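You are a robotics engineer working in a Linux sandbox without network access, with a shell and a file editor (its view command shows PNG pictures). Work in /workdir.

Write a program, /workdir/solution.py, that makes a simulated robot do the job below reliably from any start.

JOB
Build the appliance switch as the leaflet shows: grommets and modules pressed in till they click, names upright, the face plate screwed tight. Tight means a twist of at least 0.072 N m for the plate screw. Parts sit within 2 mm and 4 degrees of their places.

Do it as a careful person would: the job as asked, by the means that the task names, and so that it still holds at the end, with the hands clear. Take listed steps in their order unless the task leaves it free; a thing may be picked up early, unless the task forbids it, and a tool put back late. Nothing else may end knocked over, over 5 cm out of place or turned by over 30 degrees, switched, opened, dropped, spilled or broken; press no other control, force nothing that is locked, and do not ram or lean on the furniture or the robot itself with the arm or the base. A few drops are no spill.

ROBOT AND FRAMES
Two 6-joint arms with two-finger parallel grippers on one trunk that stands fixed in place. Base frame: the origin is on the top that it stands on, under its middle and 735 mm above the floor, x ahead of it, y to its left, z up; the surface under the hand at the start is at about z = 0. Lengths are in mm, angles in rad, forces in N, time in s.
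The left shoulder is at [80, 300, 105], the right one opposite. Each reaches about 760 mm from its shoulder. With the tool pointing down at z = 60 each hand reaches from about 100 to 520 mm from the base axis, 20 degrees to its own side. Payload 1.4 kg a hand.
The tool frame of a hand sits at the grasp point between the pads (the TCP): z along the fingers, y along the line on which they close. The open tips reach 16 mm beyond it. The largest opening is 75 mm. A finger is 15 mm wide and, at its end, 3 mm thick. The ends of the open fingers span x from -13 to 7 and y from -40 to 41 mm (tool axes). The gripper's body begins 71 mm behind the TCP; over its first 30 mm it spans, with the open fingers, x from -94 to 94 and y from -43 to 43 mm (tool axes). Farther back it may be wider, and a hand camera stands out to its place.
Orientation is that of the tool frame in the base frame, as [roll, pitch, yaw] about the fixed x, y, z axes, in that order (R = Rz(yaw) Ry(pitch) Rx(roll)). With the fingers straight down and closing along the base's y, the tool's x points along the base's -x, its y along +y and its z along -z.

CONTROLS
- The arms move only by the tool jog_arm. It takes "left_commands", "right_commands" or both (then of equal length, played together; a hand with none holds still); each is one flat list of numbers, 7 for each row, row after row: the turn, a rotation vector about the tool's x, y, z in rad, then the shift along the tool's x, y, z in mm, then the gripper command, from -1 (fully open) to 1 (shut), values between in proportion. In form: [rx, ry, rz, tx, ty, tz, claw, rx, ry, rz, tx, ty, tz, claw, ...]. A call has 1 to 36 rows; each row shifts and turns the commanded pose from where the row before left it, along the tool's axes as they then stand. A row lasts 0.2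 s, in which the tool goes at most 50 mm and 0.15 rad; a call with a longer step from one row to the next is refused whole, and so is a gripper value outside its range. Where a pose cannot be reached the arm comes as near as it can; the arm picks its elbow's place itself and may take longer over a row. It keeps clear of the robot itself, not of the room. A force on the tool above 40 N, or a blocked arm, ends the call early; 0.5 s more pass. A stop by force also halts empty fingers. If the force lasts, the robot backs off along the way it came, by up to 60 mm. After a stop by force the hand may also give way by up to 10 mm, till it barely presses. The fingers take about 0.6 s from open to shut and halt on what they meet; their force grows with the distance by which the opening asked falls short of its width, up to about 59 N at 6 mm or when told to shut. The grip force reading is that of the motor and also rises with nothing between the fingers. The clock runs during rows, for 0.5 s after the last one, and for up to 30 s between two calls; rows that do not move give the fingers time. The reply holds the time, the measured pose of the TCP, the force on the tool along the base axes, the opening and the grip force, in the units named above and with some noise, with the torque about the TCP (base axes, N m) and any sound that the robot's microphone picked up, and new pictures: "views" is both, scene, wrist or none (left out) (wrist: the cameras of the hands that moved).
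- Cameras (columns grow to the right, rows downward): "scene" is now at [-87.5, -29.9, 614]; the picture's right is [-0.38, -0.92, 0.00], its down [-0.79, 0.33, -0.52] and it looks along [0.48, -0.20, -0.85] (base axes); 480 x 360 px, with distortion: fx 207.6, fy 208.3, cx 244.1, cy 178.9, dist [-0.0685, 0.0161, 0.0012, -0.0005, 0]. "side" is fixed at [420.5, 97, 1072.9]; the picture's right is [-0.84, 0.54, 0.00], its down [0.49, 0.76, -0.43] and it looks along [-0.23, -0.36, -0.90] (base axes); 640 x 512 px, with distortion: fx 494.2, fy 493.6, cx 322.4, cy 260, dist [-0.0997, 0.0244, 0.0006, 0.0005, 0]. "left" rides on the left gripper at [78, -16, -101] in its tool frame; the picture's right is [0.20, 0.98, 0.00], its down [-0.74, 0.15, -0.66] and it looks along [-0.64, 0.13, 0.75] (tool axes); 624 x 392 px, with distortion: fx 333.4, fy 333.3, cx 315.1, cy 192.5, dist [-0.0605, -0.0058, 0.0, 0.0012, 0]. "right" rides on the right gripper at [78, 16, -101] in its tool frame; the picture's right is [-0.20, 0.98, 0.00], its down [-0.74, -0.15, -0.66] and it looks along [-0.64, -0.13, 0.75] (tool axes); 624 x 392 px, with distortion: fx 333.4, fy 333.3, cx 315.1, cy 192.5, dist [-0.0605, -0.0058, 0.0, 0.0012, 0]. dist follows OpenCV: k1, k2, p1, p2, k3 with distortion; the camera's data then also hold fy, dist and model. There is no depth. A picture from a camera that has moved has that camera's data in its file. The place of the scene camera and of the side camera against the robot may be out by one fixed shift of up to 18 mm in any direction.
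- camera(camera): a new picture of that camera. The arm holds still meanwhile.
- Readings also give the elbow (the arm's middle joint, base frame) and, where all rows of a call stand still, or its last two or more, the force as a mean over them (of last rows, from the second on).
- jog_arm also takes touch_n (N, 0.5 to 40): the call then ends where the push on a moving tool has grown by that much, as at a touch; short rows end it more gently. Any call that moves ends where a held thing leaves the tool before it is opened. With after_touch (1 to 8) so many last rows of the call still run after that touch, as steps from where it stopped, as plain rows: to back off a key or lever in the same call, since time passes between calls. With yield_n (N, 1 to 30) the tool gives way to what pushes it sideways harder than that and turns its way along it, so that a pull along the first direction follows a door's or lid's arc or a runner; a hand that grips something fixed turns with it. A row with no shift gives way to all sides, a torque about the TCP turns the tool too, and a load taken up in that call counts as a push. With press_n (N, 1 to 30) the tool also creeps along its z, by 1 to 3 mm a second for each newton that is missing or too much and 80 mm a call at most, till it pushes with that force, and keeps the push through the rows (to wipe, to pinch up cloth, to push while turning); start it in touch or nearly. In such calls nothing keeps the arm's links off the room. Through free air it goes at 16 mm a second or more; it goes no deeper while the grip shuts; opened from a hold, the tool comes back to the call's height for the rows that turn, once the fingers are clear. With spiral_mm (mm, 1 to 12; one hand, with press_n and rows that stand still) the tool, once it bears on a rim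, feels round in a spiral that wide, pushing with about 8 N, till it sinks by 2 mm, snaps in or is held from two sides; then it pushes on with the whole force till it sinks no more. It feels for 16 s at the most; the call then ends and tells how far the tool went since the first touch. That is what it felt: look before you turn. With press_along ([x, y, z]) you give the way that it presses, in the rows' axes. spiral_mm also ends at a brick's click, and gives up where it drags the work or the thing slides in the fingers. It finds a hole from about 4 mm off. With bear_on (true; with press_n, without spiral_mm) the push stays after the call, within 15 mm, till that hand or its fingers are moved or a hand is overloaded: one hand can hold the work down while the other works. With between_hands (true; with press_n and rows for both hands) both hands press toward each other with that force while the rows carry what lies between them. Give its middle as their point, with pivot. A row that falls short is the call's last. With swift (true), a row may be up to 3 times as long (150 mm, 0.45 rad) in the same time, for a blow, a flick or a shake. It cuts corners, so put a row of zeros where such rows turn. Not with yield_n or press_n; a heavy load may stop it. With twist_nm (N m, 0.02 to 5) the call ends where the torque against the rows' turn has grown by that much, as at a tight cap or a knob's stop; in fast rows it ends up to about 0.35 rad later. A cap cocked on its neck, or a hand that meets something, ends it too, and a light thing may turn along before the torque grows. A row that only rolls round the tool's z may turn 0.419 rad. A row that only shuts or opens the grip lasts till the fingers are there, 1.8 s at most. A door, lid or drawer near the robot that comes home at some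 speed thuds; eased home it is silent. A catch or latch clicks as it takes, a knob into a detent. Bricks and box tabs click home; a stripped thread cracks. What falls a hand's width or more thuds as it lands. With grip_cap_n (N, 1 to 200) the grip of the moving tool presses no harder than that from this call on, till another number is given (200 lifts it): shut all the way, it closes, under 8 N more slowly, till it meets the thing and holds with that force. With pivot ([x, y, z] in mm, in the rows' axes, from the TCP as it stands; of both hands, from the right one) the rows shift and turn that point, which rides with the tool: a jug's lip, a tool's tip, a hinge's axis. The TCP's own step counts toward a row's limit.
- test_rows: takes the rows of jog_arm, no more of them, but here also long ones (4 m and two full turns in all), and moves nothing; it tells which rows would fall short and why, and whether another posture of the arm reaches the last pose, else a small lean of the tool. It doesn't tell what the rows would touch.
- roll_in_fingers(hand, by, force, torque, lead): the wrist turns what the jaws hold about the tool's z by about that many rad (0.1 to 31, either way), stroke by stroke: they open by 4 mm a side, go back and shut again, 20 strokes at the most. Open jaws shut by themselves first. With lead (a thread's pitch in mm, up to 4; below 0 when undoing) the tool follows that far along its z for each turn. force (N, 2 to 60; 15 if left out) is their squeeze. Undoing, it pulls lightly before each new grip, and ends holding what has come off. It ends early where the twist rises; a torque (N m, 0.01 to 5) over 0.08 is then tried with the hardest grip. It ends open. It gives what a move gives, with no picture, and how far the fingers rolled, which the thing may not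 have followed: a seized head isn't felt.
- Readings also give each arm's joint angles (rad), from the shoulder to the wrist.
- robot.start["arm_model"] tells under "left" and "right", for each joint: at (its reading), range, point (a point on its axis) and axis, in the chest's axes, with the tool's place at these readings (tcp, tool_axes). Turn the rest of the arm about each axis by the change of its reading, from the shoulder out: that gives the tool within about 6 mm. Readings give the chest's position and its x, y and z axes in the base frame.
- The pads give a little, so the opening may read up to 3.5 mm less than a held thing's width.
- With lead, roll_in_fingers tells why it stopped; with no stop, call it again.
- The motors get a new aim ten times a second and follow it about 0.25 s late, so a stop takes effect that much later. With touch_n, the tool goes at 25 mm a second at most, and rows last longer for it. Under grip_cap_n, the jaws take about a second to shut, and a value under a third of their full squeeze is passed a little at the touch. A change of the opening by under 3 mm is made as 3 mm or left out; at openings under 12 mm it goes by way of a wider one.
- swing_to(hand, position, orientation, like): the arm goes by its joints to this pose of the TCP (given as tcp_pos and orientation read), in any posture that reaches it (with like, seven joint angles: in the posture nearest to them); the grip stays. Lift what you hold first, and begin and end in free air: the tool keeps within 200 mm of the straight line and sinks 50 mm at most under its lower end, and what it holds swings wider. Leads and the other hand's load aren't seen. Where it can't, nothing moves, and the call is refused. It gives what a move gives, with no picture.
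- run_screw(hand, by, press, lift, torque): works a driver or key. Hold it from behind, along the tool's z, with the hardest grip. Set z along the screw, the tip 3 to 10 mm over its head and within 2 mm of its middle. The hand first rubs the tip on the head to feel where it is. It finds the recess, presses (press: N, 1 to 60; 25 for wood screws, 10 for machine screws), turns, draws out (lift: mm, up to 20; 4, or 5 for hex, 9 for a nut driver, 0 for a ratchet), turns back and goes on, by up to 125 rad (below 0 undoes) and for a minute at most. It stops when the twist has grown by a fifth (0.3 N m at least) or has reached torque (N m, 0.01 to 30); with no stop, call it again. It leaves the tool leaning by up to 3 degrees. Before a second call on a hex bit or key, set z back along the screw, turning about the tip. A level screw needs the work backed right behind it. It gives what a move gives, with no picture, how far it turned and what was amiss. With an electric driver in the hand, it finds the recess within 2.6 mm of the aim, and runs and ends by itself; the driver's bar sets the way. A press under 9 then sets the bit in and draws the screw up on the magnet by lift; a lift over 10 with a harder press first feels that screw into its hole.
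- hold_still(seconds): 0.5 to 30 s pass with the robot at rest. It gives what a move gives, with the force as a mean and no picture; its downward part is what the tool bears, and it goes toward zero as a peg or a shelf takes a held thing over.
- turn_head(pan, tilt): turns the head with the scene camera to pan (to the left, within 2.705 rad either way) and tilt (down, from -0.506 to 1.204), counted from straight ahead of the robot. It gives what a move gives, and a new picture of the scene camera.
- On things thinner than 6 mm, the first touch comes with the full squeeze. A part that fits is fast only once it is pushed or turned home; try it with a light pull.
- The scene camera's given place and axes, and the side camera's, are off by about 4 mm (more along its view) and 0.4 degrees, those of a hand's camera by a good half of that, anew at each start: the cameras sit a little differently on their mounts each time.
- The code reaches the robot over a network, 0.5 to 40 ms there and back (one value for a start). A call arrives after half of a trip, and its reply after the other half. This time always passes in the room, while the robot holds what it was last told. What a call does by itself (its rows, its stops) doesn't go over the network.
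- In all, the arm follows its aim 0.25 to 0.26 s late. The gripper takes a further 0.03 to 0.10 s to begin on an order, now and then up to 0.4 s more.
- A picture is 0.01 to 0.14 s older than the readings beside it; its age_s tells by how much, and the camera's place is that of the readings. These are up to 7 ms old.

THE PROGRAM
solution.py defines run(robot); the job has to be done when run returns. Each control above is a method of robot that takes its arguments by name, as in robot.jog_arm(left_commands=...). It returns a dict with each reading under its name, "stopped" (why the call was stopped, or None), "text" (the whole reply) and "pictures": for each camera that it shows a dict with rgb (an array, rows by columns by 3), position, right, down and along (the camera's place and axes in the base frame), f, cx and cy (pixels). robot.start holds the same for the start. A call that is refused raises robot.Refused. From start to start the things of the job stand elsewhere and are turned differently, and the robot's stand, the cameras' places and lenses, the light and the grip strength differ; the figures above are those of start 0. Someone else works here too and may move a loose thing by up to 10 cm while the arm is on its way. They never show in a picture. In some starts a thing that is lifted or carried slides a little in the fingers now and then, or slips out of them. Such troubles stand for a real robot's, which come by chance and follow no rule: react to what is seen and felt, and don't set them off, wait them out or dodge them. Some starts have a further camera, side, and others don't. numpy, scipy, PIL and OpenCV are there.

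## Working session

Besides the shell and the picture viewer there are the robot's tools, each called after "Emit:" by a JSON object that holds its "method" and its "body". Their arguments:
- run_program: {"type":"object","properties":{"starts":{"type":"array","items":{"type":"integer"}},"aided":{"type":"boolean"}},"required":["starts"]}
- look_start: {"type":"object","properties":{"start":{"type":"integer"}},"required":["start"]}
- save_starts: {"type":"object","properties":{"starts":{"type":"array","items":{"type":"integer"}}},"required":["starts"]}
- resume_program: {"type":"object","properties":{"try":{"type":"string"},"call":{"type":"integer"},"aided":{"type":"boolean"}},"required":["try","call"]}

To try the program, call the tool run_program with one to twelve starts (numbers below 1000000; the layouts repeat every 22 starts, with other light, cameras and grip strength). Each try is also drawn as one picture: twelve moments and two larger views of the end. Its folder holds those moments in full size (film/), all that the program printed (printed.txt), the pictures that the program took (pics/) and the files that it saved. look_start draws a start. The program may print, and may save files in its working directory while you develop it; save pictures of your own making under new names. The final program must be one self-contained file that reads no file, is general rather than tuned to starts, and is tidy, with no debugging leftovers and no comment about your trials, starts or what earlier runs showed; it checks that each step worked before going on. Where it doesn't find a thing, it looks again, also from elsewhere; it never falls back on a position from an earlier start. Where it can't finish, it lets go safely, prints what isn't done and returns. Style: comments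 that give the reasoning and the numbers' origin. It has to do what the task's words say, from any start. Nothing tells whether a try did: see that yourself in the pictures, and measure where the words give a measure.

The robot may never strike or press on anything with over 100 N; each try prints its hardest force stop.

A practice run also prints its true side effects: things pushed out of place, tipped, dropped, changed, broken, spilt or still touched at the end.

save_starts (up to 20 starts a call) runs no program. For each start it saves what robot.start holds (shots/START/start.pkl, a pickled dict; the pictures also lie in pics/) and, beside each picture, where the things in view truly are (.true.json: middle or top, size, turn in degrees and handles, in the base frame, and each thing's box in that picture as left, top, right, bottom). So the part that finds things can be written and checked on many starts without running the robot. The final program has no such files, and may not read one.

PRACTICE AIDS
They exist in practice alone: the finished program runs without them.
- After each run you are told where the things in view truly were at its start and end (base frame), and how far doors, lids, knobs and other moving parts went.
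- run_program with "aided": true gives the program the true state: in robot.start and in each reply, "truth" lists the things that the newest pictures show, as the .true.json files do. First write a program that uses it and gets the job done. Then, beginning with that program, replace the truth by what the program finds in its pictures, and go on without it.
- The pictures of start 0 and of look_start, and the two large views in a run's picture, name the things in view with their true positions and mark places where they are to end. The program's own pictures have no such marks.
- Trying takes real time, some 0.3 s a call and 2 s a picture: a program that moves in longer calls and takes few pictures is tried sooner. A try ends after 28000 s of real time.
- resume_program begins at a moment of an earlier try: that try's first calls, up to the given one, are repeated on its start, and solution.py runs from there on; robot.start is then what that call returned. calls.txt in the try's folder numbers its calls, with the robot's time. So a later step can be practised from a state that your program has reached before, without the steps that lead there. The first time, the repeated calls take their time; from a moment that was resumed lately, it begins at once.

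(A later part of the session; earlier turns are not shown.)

```bash
cd /workdir; cat src/c_vision.py src/d_shapes.py
```

```text
# ---------------------------------------------------------------------------------------------
# Seeing: shapes are lists of edge points, laid over a picture and fitted to its edges
# ---------------------------------------------------------------------------------------------

class Shape:
    """Points on a thing's edges with the edges' directions, and the blocks that may hide them."""

    def __init__(self, *parts):
        self.points, self.along, self.facing = (np.zeros((0, 3)) for _ in range(3))
        self.blocks = []                            # (pose, half size)
        for shape, T in parts:
            self.add(apply(T, shape.points), shape.along @ T[:3, :3].T, shape.facing @ T[:3, :3].T)
            self.blocks += [(T @ B, half) for B, half in shape.blocks]

    def add(self, points, along, facing=(0, 0, 0)):
        self.points = np.vstack([self.points, points])
        self.along = np.vstack([self.along, np.broadcast_to(along, points.shape)])
        self.facing = np.vstack([self.facing, np.broadcast_to(facing, points.shape)])

    def line(self, a, b, count, trim=1.5, facing=(0, 0, 0)):
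        """The ends are left out: corners are rounded and blurred."""
        a, b = np.array(a, float), np.array(b, float)
        length = np.linalg.norm(b - a)
        way, piece = (b - a) / length, (length - 2 * trim) / count
        self.add(a + np.outer(trim + (np.arange(count) + 0.5) * piece, way), way * piece, facing)

    def rectangle(self, x, y, z, half_x, half_y, spacing):
        corners = [(x + a * half_x, y + b * half_y, z) for a, b in ((-1, -1), (1, -1), (1, 1), (-1, 1))]
        for a, b, half in zip(corners, corners[1:] + corners[:1], (half_x, half_y) * 2):
            self.line(a, b, max(2, round(2 * half / spacing)))

    def circle(self, x, y, z, radius, count, front_only=False):
        angle = np.arange(count) * 2 * np.pi / count
        out = np.c_[np.cos(angle), np.sin(angle), np.zeros(count)]
        self.add(np.array([x, y, z]) + radius * out, np.cross([0, 0, 0.3 * radius], out), out * front_only)

    def block(self, xs, ys, zs):
        spans = np.array([xs, ys, zs], float)
        self.blocks.append((pose(spans.mean(1)), abs(spans[:, 1] - spans[:, 0]) / 2))

    def hides(self, points, eye):
        """Which points lie behind a block. Blocks are taken 0.15 mm smaller to spare their edges."""
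        hidden = np.zeros(len(points), bool)
        for B, half in self.blocks:
            back = inverse(B)
            start = apply(back, points)
            ray = apply(back, eye) - start + 1e-9
            a, b = (0.15 - half - start) / ray, (half - 0.15 - start) / ray
            hidden |= np.maximum(np.minimum(a, b).max(1), 0) < np.minimum(np.maximum(a, b).min(1), 1)
        return hidden

    def seen_from(self, eye):
        return ~self.hides(self.points, eye) & (((eye - self.points) * self.facing).sum(1) >= 0)


class View:
    """A picture, the camera's pose, and what stands in front of the things."""

    def __init__(self, picture, camera):
        self.image = picture["rgb"].astype(np.float32) / 255
        self.focal = np.array([picture["f"], picture.get("fy", picture["f"])])
        self.centre = np.array([picture["cx"], picture["cy"]])
        self.lens = np.array(picture.get("dist", np.zeros(5)), float)
        self.camera = camera
        self.free = np.ones(self.image.shape[:2], np.uint8)

    def pixels(self, points):
        """Where points given in the camera's frame show (OpenCV's lens model)."""
        xy = points[..., :2] / np.maximum(points[..., 2:], 1.0)
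        x, y = xy[..., :1], xy[..., 1:]
        r2 = np.minimum(x * x + y * y, 2.5)         # the model folds back far outside the picture
        k1, k2, p1, p2, k3 = self.lens
        skew = np.concatenate([2 * p1 * x * y + p2 * (r2 + 2 * x * x),
                               p1 * (r2 + 2 * y * y) + 2 * p2 * x * y], -1)
        return (xy * (1 + r2 * (k1 + r2 * (k2 + r2 * k3))) + skew) * self.focal + self.centre

    def project(self, points):
        return self.pixels(apply(inverse(self.camera), points))

    def cover(self, points, margin=3):
        """Marks the outline of these points, grown by margin pixels, as not to be used."""
        hull = cv2.convexHull(np.clip(self.project(points), -3000, 3000).round().astype(np.int32))
        cv2.fillConvexPoly(self.free, hull, 0)
        cv2.polylines(self.free, [hull], True, 0, 2 * margin)

    def is_free(self, pixels, border=3):
        u, v = np.moveaxis(np.clip(pixels, -1, 9999).round().astype(int), -1, 0)
        rows, columns = self.free.shape
        inside = (u >= border) & (u < columns - border) & (v >= border) & (v < rows - border)
        return inside & (self.free[v * inside, u * inside] > 0)

    def sample(self, pixels):
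        grid = pixels.reshape(len(pixels), -1, 2).astype(np.float32)
        values = cv2.remap(self.image, grid, None, cv2.INTER_CUBIC, borderMode=cv2.BORDER_REPLICATE)
        return values.reshape(*pixels.shape[:-1], 3)

    def colours(self, points):
        """The colours at those of the points that show."""
        pixels = self.project(points)
        return self.sample(pixels)[self.is_free(pixels)]

    def visible(self, shape, T, front=None):
        """The numbers of the shape's points that show, with the shape at T."""
        eye, points = self.camera[:3, 3], apply(T, shape.points)
        shown = self.is_free(self.project(points)) & shape.seen_from(apply(inverse(T), eye))
        if front is not None:
            shown &= ~front.hides(points, eye)
        return np.nonzero(shown)[0]

    def edges(self, points, along, reach):
        """For each edge point: the normal, the nearest clear edge within reach pixels along that
        normal, and that edge's contrast."""
        pixels = self.project(points)
        tangent = self.project(points + along / 2) - self.project(points - along / 2)
        normal = tangent[:, ::-1] * [1, -1] / (np.linalg.norm(tangent, axis=1, keepdims=True) + 1e-9)
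        steps = np.arange(-reach - 1.5, reach + 1.51, 0.5)
        profile = self.sample(pixels[:, None, None] + normal[:, None, None] * steps[:, None, None]
                              + tangent[:, None, None] * np.linspace(-0.4, 0.4, 5)[:, None]).mean(2)
        slope = np.linalg.norm(profile[:, 2:] - profile[:, :-2], axis=2)
        peak = (slope[:, 1:-1] > slope[:, :-2]) & (slope[:, 1:-1] >= slope[:, 2:])
        contrast = peak * slope[:, 1:-1] / (np.linalg.norm(profile[:, 2:-2], axis=2) + 0.1)
        steps = steps[2:-2]
        best = (np.minimum(contrast, 0.2) * np.exp(-0.5 * (steps / (0.6 * reach)) ** 2)).argmax(1)
        each = np.arange(len(points))
        a, b, c = (slope[each, best + k] for k in range(3))
        shift = steps[best] + 0.25 * (a - c) / np.minimum(a - 2 * b + c, -1e-6)   # parabola's top
        return normal, pixels + normal * np.clip(shift, -reach, reach)[:, None], contrast[each, best]


class Fit:
    """A shape fitted to a view's edges, starting from a guess.

    spread holds the guess's standard deviations (three shifts, three turns, the shape's axes).
    The result: pose; known, the inverse covariance that the edges alone give; shown, the share of
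    the shape's edge points that are in view; match, the share of those that lie on an edge.
    """

    def __init__(self, view, shape, guess, spread, reaches=(6, 4, 3, 2), front=None):
        self.pose, self.known, self.match = guess, np.zeros((6, 6)), 0.0
        prior = np.diag(1 / np.square(spread))
        nudges = np.array([0.01] * 3 + [1e-4] * 3)
        for reach in reaches:
            shown = view.visible(shape, self.pose, front)
            eye = apply(inverse(self.pose), view.camera[:3, 3])
            self.shown = len(shown) / max(1, shape.seen_from(eye).sum())
            if len(shown) < 6:
                self.match = 0.0
                return
            points = shape.points[shown]
            normal, found, contrast = view.edges(apply(self.pose, points),
                                                 shape.along[shown] @ self.pose[:3, :3].T, reach)

            def misses(T):
                return ((view.project(apply(T, points)) - found) * normal).sum(1)

            for _ in range(3):
                miss = misses(self.pose)
                J = np.transpose([misses(self.pose @ from_step(step)) - miss
                                  for step in np.diag(nudges)]) / nudges
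                # An edge is good to about 0.4 px; faint and far-off ones count for less.
                weight = np.clip((contrast - 0.015) / 0.08, 0, 1) / (1 + (miss / (0.2 * reach)) ** 2) / 0.4 ** 2
                self.known = J.T @ (J * weight[:, None])
                pull = J.T @ (weight * miss) + prior @ to_step(inverse(guess) @ self.pose)
                self.pose = self.pose @ from_step(-np.linalg.solve(self.known + prior, pull))
            self.match = np.mean((abs(misses(self.pose)) < 0.9) & (contrast > 0.025))


def search(view, shape, around, radius, yaws, cell=1.5, count=1, least=0.15):
    """Tries the shape at all places within radius of a pose and turned by all yaws about the
    vertical. Gives the best places' (score, pose), where 1 is an edge under every point.

    The picture is redrawn as seen from above for each height at which the shape has level edges.
    Edge directions are kept as complex numbers of twice their angle, so that dark-to-light and
    light-to-dark agree and crossing edges count against a place.
    """
    shape = Shape((shape, pose(rotation=around[:3, :3])))
    level = abs(shape.along[:, 2]) < 0.3 * np.linalg.norm(shape.along, axis=1)
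    points, along = shape.points[level], shape.along[level]
    heights = np.round(points[:, 2] / cell) * cell
    rim, half = int(np.linalg.norm(points[:, :2], axis=1).max() / cell) + 1, int(radius / cell)
    steps, size = np.arange(-half - rim, half + rim + 1) * cell, 2 * half + 1
    fields = {}
    for height in set(heights):
        grid = np.stack(np.broadcast_arrays(steps[:, None], steps, height), -1) + around[:3, 3]
        pixels = view.project(grid)
        top = cv2.GaussianBlur(np.sqrt(np.maximum(view.sample(pixels), 0)), (0, 0), 0.7)
        slope = (cv2.Sobel(top, -1, 0, 1) + 1j * cv2.Sobel(top, -1, 1, 0)).astype(np.complex64)
        field = (slope ** 2).sum(2) / ((abs(slope) ** 2).sum(2) + 0.15 ** 2) * view.is_free(pixels)
        fields[height] = ndimage.gaussian_filter(field, 0.6)
    eye = view.camera[:3, 3] - around[:3, 3]
    scores = np.zeros((len(yaws), size, size), np.float32)
    for score, yaw in zip(scores, yaws):
        seen = shape.seen_from(apply(flat(yaw=-yaw), eye))[level]
        cells = np.round(apply(flat(yaw=yaw), points[seen])[:, :2] / cell).astype(int) + rim
        phases = -np.exp(-2j * (np.arctan2(along[seen, 1], along[seen, 0]) + yaw)) / seen.sum()
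        for (i, j), height, phase in zip(cells, heights[seen], phases.astype(np.complex64)):
            score += (fields[height][i:i + size, j:j + size] * phase).real
    best = scores.max(0)
    peaks = np.argwhere((best == ndimage.maximum_filter(best, int(16 / cell) | 1)) & (best > least))
    found = []
    for i, j in sorted(peaks, key=lambda peak: -best[tuple(peak)])[:count]:
        turned = around @ pose(rotation=turn(around[2, :3] * yaws[scores[:, i, j].argmax()]))
        found.append((best[i, j], moved(turned, (i - half) * cell, (j - half) * cell)))
    return found


# ---------------------------------------------------------------------------------------------
# The things. Sizes are measured from close pictures. Each frame lies in the middle of the thing's
# underside, with x toward the leaflet's top; the box's lies on the table under it.
# ---------------------------------------------------------------------------------------------

FLOOR, LEDGE, RIM = 22.0, 48.0, 60.0        # heights in the box
THICK = 8.0                                 # of yokes and plate
RAILS = 18.0                                # the height at which they are laid out
ROWS = (32.0, -32.0)                        # x of the top and the bottom row
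WINDOWS = (40.5, 13.5, -13.5, -40.5)        # y of a row's places, left to right
HOLES = ((12.0, 28.0), (12.0, -28.0))       # for the grommets
POSTS = (60.3, -60.3)                       # y of the screws' posts and of the pins
BEZEL = (17.0, 28.6)                        # a module's white part, over its foot
FLANGE = (7.0, 16.0)                        # a grommet's wide part, over its foot
TIPS = 15.5                                 # the fingertips' reach beyond the TCP


def box_shape():
    box = Shape()
    box.rectangle(0, 0, 2, 114.9, 114.9, 10)                    # mat
    box.rectangle(0, 0, 20, 100, 100, 8)                        # board
    box.line((88, -100, 20), (88, 100, 20), 24)                 # red stripe
    for height, half in ((20, 69.65), (59.6, 69.65), (59.6, 67.3)):
        box.rectangle(0, 0, height, half, half, 8)              # walls
    box.block((-100, 100), (-100, 100), (2, 20))
    for side, (x, y), post in zip((1, -1), HOLES, POSTS):
        box.circle(x, y, FLOOR, 10, 20)
        box.circle(0, post, RIM, 5.1, 12)
        box.line((-67.3, 54.6 * side, 47.8), (67.3, 54.6 * side, 47.8), 18)
        wall = (67.3 * side, 69.65 * side)
        box.block((-69.65, 69.65), wall, (20, 59.6))
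        box.block(wall, (-69.65, 69.65), (20, 59.6))
        box.block((-67.3, 67.3), (54.6 * side, 67.3 * side), (45.8, 47.8))
    return box


def frame_shape(half_x, half_y, windows, window_half, hole):
    """A flat part with windows in a line and a hole at each end."""
    frame = Shape()
    for height in (0.3, THICK - 0.3):                           # the edges are slightly rounded
        frame.rectangle(0, 0, height, half_x, half_y, 8)
        for x, y in windows:
            frame.rectangle(x, y, height, *window_half, 7)
    for y in POSTS:
        frame.circle(0, y, THICK - 0.3, hole, 8)
    for axis, half in enumerate((half_x, half_y)):
        middles = sorted({window[axis] for window in windows})
        ends = [-half] + [m + s * window_half[axis] for m in middles for s in (-1, 1)] + [half]
        for bar in zip(ends[::2], ends[1::2]):
            spans = [(-half_x, half_x), (-half_y, half_y), (0.3, THICK - 0.3)]
            spans[axis] = bar
            frame.block(*spans)
    return frame


def module_shape():
    module, (low, high) = Shape(), BEZEL
    for height in BEZEL:
        module.rectangle(0, 0, height, 19.05, 12.3, 6)
    module.rectangle(0, 0, 0, 17.1, 10.85, 6)
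    for a, b in itertools.product((-1, 1), repeat=2):
        module.line((17.1 * a, 10.85 * b, 0), (17.1 * a, 10.85 * b, low), 3)
    # The rocker lies flat at first and then rises toward the name. On the side that faces the
    # camera its outline is where it meets the bezel, on the other side it is its upper edge.
    crest = [(-14, high + 1.5), (-3.5, high + 1.5), (6.2, high + 4.9)]
    for side in (-1, 1):
        module.line((-14, 9.1 * side, high), (6.2, 9.1 * side, high), 4, facing=(0, side, 0))
        for (x0, z0), (x1, z1) in zip(crest, crest[1:]):
            module.line((x0, 9.1 * side, z0), (x1, 9.1 * side, z1), 2, 1, facing=(0, -side, 0))
    for (x, z), side in ((crest[0], -1), (crest[2], 1)):
        module.line((x, -9.1, high), (x, 9.1, high), 3, facing=(side, 0, 0))
        module.line((x, -9.1, z), (x, 9.1, z), 3, facing=(-side, 0, 0))
    module.block((-19.05, 19.05), (-12.3, 12.3), BEZEL)
    module.block((-17.1, 17.1), (-10.85, 10.85), (0, low))
    module.block((0, 6.2), (-9.1, 9.1), (high, high + 3.5))
    return module


def grommet_shape():
    grommet, (low, high) = Shape(), FLANGE
    grommet.circle(0, 0, high, 6.85, 12)                        # bore
    grommet.circle(0, 0, high, 11.1, 24)                        # top, chamfered
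    grommet.circle(0, 0, 13.8, 13, 24)
    grommet.circle(0, 0, low, 13, 24, front_only=True)
    grommet.circle(0, 0, 0, 9.5, 16, front_only=True)           # stem
    for k, (radius, top) in itertools.product(range(4), ((11.7, high), (13, 13.8))):
        half = np.array([radius / np.sqrt(2)] * 2 + [(top - low) / 2])
        grommet.blocks.append((flat(0, 0, (top + low) / 2, k * np.pi / 8), half))
    return grommet


def cuboid_shape(half_x, half_y, height):
    cuboid = Shape()
    for z in (0.2, height - 0.2):
        cuboid.rectangle(0, 0, z, half_x, half_y, 6)
    for x, y in itertools.product((-half_x, half_x), (-half_y, half_y)):
        cuboid.line((x, y, 0), (x, y, height), round(height / 10))
    cuboid.block((-half_x, half_x), (-half_y, half_y), (0, height))
    return cuboid


def finger_edges(opening, eye):
    """The fingers' outlines in the tool's frame. The inner one shows only from beside it."""
    fingers = Shape()
    for side in (-1, 1):
        tip, nail, knee, root, far_tip, far_root = (np.array([
            (5.02, 0.05, 14.59), (5.9, 2.7, 14.68), (6.21, 7.55, -13.25), (6.38, 25.51, -56.35),
            (-7.86, -0.18, 11.97), (-49.33, 2.12, -36.19)]) + [0, opening / 2, 0]) * [1, side, 1]
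        fingers.line(tip, nail, 1, 0.5)
        fingers.line(nail, knee, 6)
        fingers.line(knee, root, 8, 3)
        if side * (tip[1] - eye[1]) > 8:
            fingers.line(tip, far_tip, 2)
            fingers.line(far_tip, far_root, 10, 3)
    return fingers


def hand_hulls(opening):
    """Convex pieces that enclose the fingers and their carriage, in the tool's frame."""
    hulls = [list(itertools.product((-90, -5), (-62, 62), (-75, -60)))]
    # Cuts through a finger: its far side (x), its thickness (y) and where the cut lies (z).
    cuts = ((-7, 2.9, TIPS), (-30, 7.6, -13.3), (-70, 25.5, -56.4), (-70, 25.5, -71))
    for side, pair in itertools.product((-1, 1), zip(cuts, cuts[1:])):
        hulls.append([(x, side * (opening / 2 + y), z) for far, thick, z in pair
                      for x in (6.3, far) for y in (0, thick)])
    return hulls


def hand_points(opening):
    """Points on the fingers and on the gripper's body with its camera, in the tool's frame."""
    body = list(itertools.product((-94, 105), (-58, 58), (-140, -71)))
    return np.vstack([np.linspace(a, b, 10) for hull in hand_hulls(opening)[1:] + [body]
                      for a, b in itertools.combinations(hull, 2)])


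BOX = box_shape()
YOKE = frame_shape(24, 65.5, [(0, y) for y in WINDOWS], (17.4, 11.4), 2.4)
PLATE = frame_shape(73, 73, [(x, 0) for x in ROWS], (19.8, 53.5), 2.7)
MODULE = module_shape()
GROMMET = grommet_shape()
BLOCK = cuboid_shape(15, 35, 20)            # the screws stand in it
STAND = cuboid_shape(35, 35, 70)            # the driver stands in it
```

```bash
cd /workdir; cat src/e_eye.py src/f_table.py
```

```text
# ---------------------------------------------------------------------------------------------
# The hand camera, and the calibration of camera and joints against the box
# ---------------------------------------------------------------------------------------------

# The camera's place on the tool, and its right, down and forward axes, from the robot's data.
MOUNT = pose((78, 16, -101), Rotation.from_matrix(np.transpose(
    [(-0.20, 0.98, 0.00), (-0.74, -0.15, -0.66), (-0.64, -0.13, 0.75)])).as_matrix())


class Eye:
    """Takes pictures and knows where they truly were taken from.

    The hand's true pose differs from the reading mainly by a fixed offset in each joint. These
    offsets, the camera's seat and the box's place are solved together from pictures of the
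    fingers (which give the seat) and of the box (which stands level on the table).
    """

    def __init__(self, arm):
        self.arm, self.mount, self.box = arm, MOUNT, None
        self.sightings = []         # (joint readings or None, fitted pose in the camera, weights)

    def picture(self):
        reply = self.arm.robot.camera(camera=self.arm.side)
        return reply["pictures"][self.arm.side]

    def look(self):
        view = View(self.picture(), self.arm.tool @ self.mount)
        view.q = self.arm.q
        for hull in hand_hulls(self.arm.opening):
            view.cover(apply(self.arm.tool, hull))
        return view

    def note(self, view, fit, q, floor):
        """Keeps a fit for the calibration; floor is what no fit can beat (play in the joints)."""
        covariance = np.linalg.inv(fit.known + 1e-6 * np.eye(6))
        seen = inverse(view.camera) @ fit.pose
        lever = np.array([to_step(inverse(seen) @ from_step(step) @ seen) for step in np.diag(floor)])
        weights = np.linalg.cholesky(np.linalg.inv(covariance + lever.T @ lever)).T
        self.sightings.append((q, seen, weights))

    def calibrate(self):
        arm = self.arm
        self.note_fingers()
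        arm.ask(0)                                  # shut fingers hide least
        self.seek_box()
        # From three sides and at several heights and leans, so that every joint takes new angles.
        for place in ((-140, 30, 145, -0.3), (-40, -40, 140, -1.5), (40, 0, 125, -1.6), (0, 40, 140, 1.5),
                      (-70, 60, 125, 1.2), (-100, -60, 200, 0.2, 0.2), (0, -20, 110, -1.57)):
            arm.travel(self.box @ hand_at(*place))
            view = self.look()
            fit = Fit(view, BOX, self.box, [5] * 3 + [0.03] * 3, (12, 8, 6, 4, 3, 2))
            if fit.match > 0.6:
                self.note_box(view, fit)
        if len(self.sightings) < 6:
            raise Failed("the box does not show well enough to calibrate by")

    def seek_box(self):
        """Looks for the box from one place after another, first straight ahead of the arm."""
        for bearing, reach in itertools.product((0, -0.4, 0.4, -0.8, 0.8), (270, 190)):
            self.arm.travel(hand_at(*(self.arm.axis + reach * heading(bearing)), 150, bearing), 130)
            view = self.look()
            fit = find_box(view, flat(*(self.arm.axis + (reach + 10) * heading(bearing))))
            if fit:
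                return self.note_box(view, fit)
        raise Failed("the box is not to be found")

    def note_fingers(self):
        view = View(self.picture(), self.mount)
        fit = Fit(view, finger_edges(self.arm.opening, self.mount[:3, 3]), np.eye(4),
                  [2.5] * 3 + [0.005] * 3, (10, 8, 6, 4, 3, 2))
        if fit.match > 0.6:
            self.note(view, fit, None, [0.1] * 3 + [1e-3] * 3)
            self.solve()

    def note_box(self, view, fit):
        self.box = fit.pose if self.box is None else self.box
        self.note(view, fit, view.q, [0.4] * 3 + [2.5e-3] * 3)
        self.solve()

    def solve(self):
        box = np.eye(4) if self.box is None else self.box
        # Joints are out by up to some degrees, the camera's seat by 2 mm and a third of a degree.
        spread = np.array([0.002] + [0.03] * 5 + [2.5] * 3 + [0.006] * 3)

        def misses(x):
            mount, out = MOUNT @ from_step(x[6:12]), [x[:12] / spread]
            for q, seen, weights in self.sightings:
                thing = np.eye(4) if q is None else (
                    inverse(self.arm.chain.forward(q + x[:6])[0]) @ flat(x[12], x[13], 0, x[14]))
                out.append(weights @ to_step(inverse(seen) @ inverse(mount) @ thing))
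            return np.concatenate(out)

        x = np.r_[self.arm.offsets, to_step(inverse(MOUNT) @ self.mount), box[:2, 3], yaw_of(box)]
        x = optimize.least_squares(misses, x, x_scale=np.r_[spread, 5, 5, 0.02],
                                   loss="soft_l1", f_scale=2.0, max_nfev=15).x
        self.arm.offsets, self.mount = x[:6], MOUNT @ from_step(x[6:12])
        if self.box is not None:
            self.box = flat(x[12], x[13], 0, x[14])


def find_box(view, around):
    """Finds the box with a camera that may still be tilted by some degrees from its reading."""
    camera, fits = view.camera, []
    for pitch, roll in itertools.product(np.radians([-4, 0, 4]), repeat=2):
        view.camera = pose(camera[:3, 3], turn([roll, pitch, 0]) @ camera[:3, :3])
        for _, T in search(view, BOX, around, 130, np.radians(np.arange(-45, 45, 3)), cell=4, least=0):
            # The box is nearly square; its top is the side with the red stripe.
            T = max((T @ flat(yaw=k * np.pi / 2) for k in range(4)), key=lambda T: redness(view, T))
            fit = Fit(view, BOX, T, [20] * 3 + [0.1] * 3, (14, 10, 8, 6, 4, 3, 2))
            fit.pose = camera @ inverse(view.camera) @ fit.pose
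            fits.append(fit)
    view.camera = camera
    fits = [fit for fit in fits if fit.match > 0.55 and fit.shown > 0.4 and redness(view, fit.pose) > 0.5]
    return max(fits, key=lambda fit: fit.match, default=None)


def redness(view, box):
    """The share of the stripe's places in view that are red."""
    points = np.array([(94, y, 20) for y in range(-96, 97, 4)], float)
    points = points[~BOX.hides(points, apply(inverse(box), view.camera[:3, 3]))]
    colours = view.colours(apply(box, points)) if len(points) else np.zeros((0, 3))
    red = colours[:, 0] - colours[:, 1] > 2 * abs(colours[:, 1] - colours[:, 2]) + 0.06
    return red.sum() / max(len(colours), 4)


# ---------------------------------------------------------------------------------------------
# What lies where
# ---------------------------------------------------------------------------------------------

ROUND = 12          # the turns of a round thing: it is gripped from one of so many sides
SURE = 0.74         # true fits have over 0.78 of their points on edges, false ones up to 0.72
LEAFLET = 155       # how far behind the box's middle the leaflet stands, at the least


class Kind:
    """A kind of loose thing.

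    turns tells in how many ways about z it looks alike, lies at which heights it may lie. A part
    is gripped across its x, where it is width wide, with the fingertips tips over its underside.
    """

    def __init__(self, name, shape, size, turns, lies=(0.0,), width=None, tips=None, clicks=False):
        self.name, self.shape, self.size, self.turns, self.lies = name, shape, np.array(size), turns, lies
        self.width, self.tips, self.clicks = width, tips, clicks
        # Places and turns are searched in steps that move the outline by about a cell.
        radius = np.hypot(*self.size[:2]) / 2
        self.cell = 1.5 if radius < 20 else 2.0 if radius < 50 else 3.0
        self.yaws = np.arange(0, 2 * np.pi / turns, 2.2 * self.cell / radius) if turns < ROUND else [0.0]

    def fit(self, view, T, front=None):
        """Fits the shape, taking it to lie about as it does at T."""
        return Fit(view, self.shape, T, [4, 4, 1.5, 0.01, 0.01, 0.15 if self.turns < ROUND else 0.01],
                   (6, 4, 3, 2), front)


GROMMETS = Kind("grommet", GROMMET, (26, 26, 16), ROUND, width=26, tips=9.0, clicks=True)
YOKES = Kind("yoke", YOKE, (48, 131, THICK), 2, (RAILS, 0.0), width=48, tips=-3.5)
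MODULES = Kind("module", MODULE, (38.1, 24.6, 33.5), 1, width=38.1, tips=21.0, clicks=True)
PLATES = Kind("face plate", PLATE, (146, 146, THICK), 2, (RAILS, 0.0), width=24.4, tips=-1.5)
SCREWS = Kind("screw", None, (9, 9, 20), ROUND, width=9, tips=13.5)
BLOCKS = Kind("screw block", BLOCK, (30, 70, 20), 2)
STANDS = Kind("driver's stand", STAND, (70, 70, 70), 4)
SMALL, FLAT, WOODEN = (GROMMETS, MODULES), (YOKES, PLATES), (BLOCKS, STANDS)

# The rockers' colours as shares of the bezel's white, in the leaflet's order.
COLOURS = {"oven": (0.66, 0.19, 0.17), "hob": (0.87, 0.45, 0.18), "hood": (0.52, 0.53, 0.54),
           "tap": (0.88, 0.74, 0.24), "fridge": (0.22, 0.33, 0.58), "freezer": (0.17, 0.17, 0.17),
           "dishes": (0.26, 0.47, 0.3), "wine": (0.39, 0.27, 0.52)}

# Where the hand goes to look (x, y, z, yaw in the box's frame). From the first places all that is
# laid out to the right shows twice, clear of the fingers; from the next, the rack to the left.
RIGHT_VIEWS = ((0, -160, 110, -1.5), (-20, -200, 140, -1.5), (-60, -240, 110, -0.3), (-80, -260, 110, -1.2),
               (-100, -260, 140, -1.8), (-220, -200, 110, 0), (-80, -100, 110, -1.8))
LEFT_VIEWS = ((-165, 170, 130, 1.57), (-80, 170, 130, 1.57), (-20, 160, 130, 1.3))
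OTHER_VIEWS = ((0, -70, 130, -0.6), (-130, -130, 130, -0.9), (-200, -280, 130, -1.6), (-140, -20, 130, -1.7),
               (-140, 20, 130, 1.7), (0, 70, 130, 0.6), (-120, 250, 130, 1.0), (-220, 200, 130, 1.6))


def rocker_colour(view, T):
    """The rocker's colour as a share of the bezel's white, or None where they don't show.

    Gloss only ever lightens a colour, so the darker of the rocker's two faces is taken.
    """
    high = BEZEL[1]
    faces = [view.colours(apply(T, [(x + dx, y, high + z) for dx in (-1.5, 1.5) for y in (-5, 0, 5)]))
             for x, z in ((-9, 1.5), (1, 3))]
    bezel = view.colours(apply(T, [(x, y, high) for x in (-16.5, 17) for y in range(-9, 10, 3)]))
    if min(map(len, [*faces, bezel])) < 4:
        return None
    return min((np.median(face, 0) for face in faces), key=np.sum) / np.percentile(bezel, 75, axis=0)


def unlike(colour, name):
    """How far a colour is from that of this module with some gloss on it."""
    true = np.array(COLOURS[name])
    return min(np.linalg.norm(true + gloss * (1 - true) - colour) + 0.25 * abs(gloss)
               for gloss in np.arange(-0.2, 0.7, 0.05))


class Thing:
    def __init__(self, kind, T):
        self.kind, self.pose = kind, T
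        self.distance, self.match, self.colours = np.inf, 0.0, []

    def block(self):
        return self.pose @ pose((0, 0, self.kind.size[2] / 2)), self.kind.size / 2

    def note(self, view, fit):
        """Takes in a sighting; the nearest one gives the pose."""
        distance = np.linalg.norm(view.camera[:3, 3] - fit.pose[:3, 3])
        if distance < self.distance + 30:
            self.pose, self.distance = flat(*fit.pose[:3, 3], yaw_of(fit.pose)), distance
        self.match = max(self.match, fit.match)
        colour = rocker_colour(view, fit.pose) if self.kind is MODULES else None
        if colour is not None:
            self.colours.append(colour)

    def colour(self):
        return min(self.colours, key=np.sum)


class Table:
    """The loose things as the hand camera last saw them."""

    def __init__(self, eye):
        self.eye, self.arm, self.things = eye, eye.arm, []
        self.names = list(COLOURS)                  # of the modules that are not in yet

    def all(self, kind):
        return [thing for thing in self.things if thing.kind is kind]

    def forget(self, thing):
        self.things = [other for other in self.things if other is not thing]

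    def scan(self, view, kinds):
        """Enters the things of these kinds that show in the near part of a view."""
        ahead = apply(view.camera, (0, -30, 250))
        for kind in kinds:
            for height in kind.lies:
                count = 3 if kind.size.max() > 50 else 10
                for _, T in search(view, kind.shape, flat(*ahead[:2], height), 190, kind.yaws, kind.cell, count):
                    self.enter(view, kind, T)

    def enter(self, view, kind, T):
        """Enters a thing if it does lie at about T."""
        fit = kind.fit(view, T)
        if kind is MODULES and fit.match > 0.5:
            # The outline is the same either way round, but the rocker is darker than the name.
            def merit(fit):
                colour = rocker_colour(view, fit.pose)
                return fit.match - (0.5 if colour is None else colour.min())
            fit = max(fit, kind.fit(view, fit.pose @ flat(yaw=np.pi)), key=merit)
        x, y, _ = apply(inverse(self.eye.box), fit.pose[:3, 3])
        drawn = x > LEAFLET + (40 if y < -280 else 0)           # in the leaflet's pictures
        if max(abs(x), abs(y)) < 95 or drawn or self.arm.reach(fit.pose) > (600 if kind is STANDS else 540):
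            return
        # Plain blocks have few edges, which floor boards and furniture can mimic.
        if fit.match < SURE + 0.08 * (kind in WOODEN) or fit.shown < 0.6:
            return
        new = Thing(kind, fit.pose)
        new.note(view, fit)
        if kind is MODULES and not (new.colours and min(unlike(new.colour(), n) for n in COLOURS) < 0.25):
            return
        for thing in self.things:
            distance = apart(thing.pose, fit.pose)
            if thing.kind is kind and distance < 12:
                return thing.note(view, fit)
            if distance < (kind.size[:2].min() + thing.kind.size[:2].min()) / 2 - 4:
                # Two things cannot be in one place: the better fit stays.
                if thing.match > fit.match + 0.03:
                    return
                self.forget(thing)
        self.things.append(new)

    def confirm(self, thing, view, radius):
        """Takes a thing's pose afresh from a close view. If it is gone, it is forgotten."""
        kind = thing.kind
        guesses = [thing.pose] + [T for _, T in search(view, kind.shape, thing.pose, radius, [0.0], kind.cell)]
        fit = max((kind.fit(view, T) for T in guesses), key=lambda fit: fit.match)
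        if fit.match < SURE - 0.06 or fit.shown < 0.25:
            self.forget(thing)
            self.scan(view, [kind])
            raise Failed(f"the {kind.name} is not where it was seen")
        thing.distance = np.inf
        thing.note(view, fit)

    def look_from(self, place, kinds):
        """Looks from a place, or from nearer the arm's axis if the driver is or may be in the way."""
        arm, T = self.arm, self.eye.box @ hand_at(*place)
        if not self.all(STANDS) or clearance(apply(T, hand_points(0)), self.obstacles()) < 15:
            T = arm.drawn_in(T, arm.ring)
        arm.ask(0)                                  # shut fingers hide least
        arm.travel(T)
        self.scan(self.eye.look(), kinds)
        if self.all(STANDS):
            # The hand's corners lie 115 mm from the TCP, the driver's 30 mm from its middle.
            arm.ring = min(340, *(arm.reach(stand.pose) - 150 for stand in self.all(STANDS)))

    def survey(self):
        for place in RIGHT_VIEWS:
            self.look_from(place, SMALL + WOODEN)
        for place in LEFT_VIEWS:
            self.look_from(place, FLAT)

    def choose(self, kind, name):
        """The thing to take, or None. Names are given out to all modules at once, by colour."""
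        things = self.all(kind)
        if kind is MODULES and things:
            costs = np.array([[unlike(thing.colour(), other) for thing in things] for other in self.names])
            for row, column in zip(*optimize.linear_sum_assignment(np.minimum(costs, 0.25))):
                if self.names[row] == name and costs[row, column] < 0.25:
                    return things[column]
            return None
        best = max((thing.match for thing in things), default=0)
        return min((thing for thing in things if thing.match > best - 0.12), default=None,
                   key=lambda thing: apart(thing.pose, self.eye.box))

    def find(self, kind, name=None):
        """Gives a thing, looking for it from one place after another if it is not known."""
        usual = LEFT_VIEWS if kind in FLAT else RIGHT_VIEWS
        others = [place for place in OTHER_VIEWS + RIGHT_VIEWS + LEFT_VIEWS if place not in usual]
        for place in (*usual, *others):
            # Grey is told from black with gloss on it only once both have been seen.
            doubtful = name in ("hood", "freezer") and len(self.all(kind)) < len(self.names) and place in usual
            if self.choose(kind, name) and not doubtful:
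                break
            self.look_from(place, [kind])
        thing = self.choose(kind, name)
        if thing is None:
            raise Failed(f"no {kind.name} is to be found")
        return thing

    def obstacles(self):
        """Blocks that the hand has to keep off, besides the box."""
        blocks = [thing.block() for thing in self.things]
        blocks += [(stand.pose @ pose((0, 0, 150)), np.array([23, 23, 80])) for stand in self.all(STANDS)]
        # The leaflet stands behind box and screw block, and leans back by 25 degrees or more.
        foot = max([LEAFLET - 8] + [apply(inverse(self.eye.box), block.pose[:3, 3])[0] + 25
                                    for block in self.all(BLOCKS)])
        leaflet = self.eye.box @ pose((foot, 0, 0), turn([0, np.radians(25), 0])) @ pose((50, -20, 170))
        return blocks + [(leaflet, np.array([50, 240, 170])), (pose((0, 0, -50)), np.array([2e3, 2e3, 50]))]


def clearance(points, blocks):
    """The least distance of the points from the blocks; below 0 where they are inside."""
    least = np.inf
    for B, half in blocks:
        beyond = abs(apply(inverse(B), points)) - half
        least = min(least, (np.linalg.norm(np.maximum(beyond, 0), axis=1) + np.minimum(beyond.max(1), 0)).min())
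    return least
```

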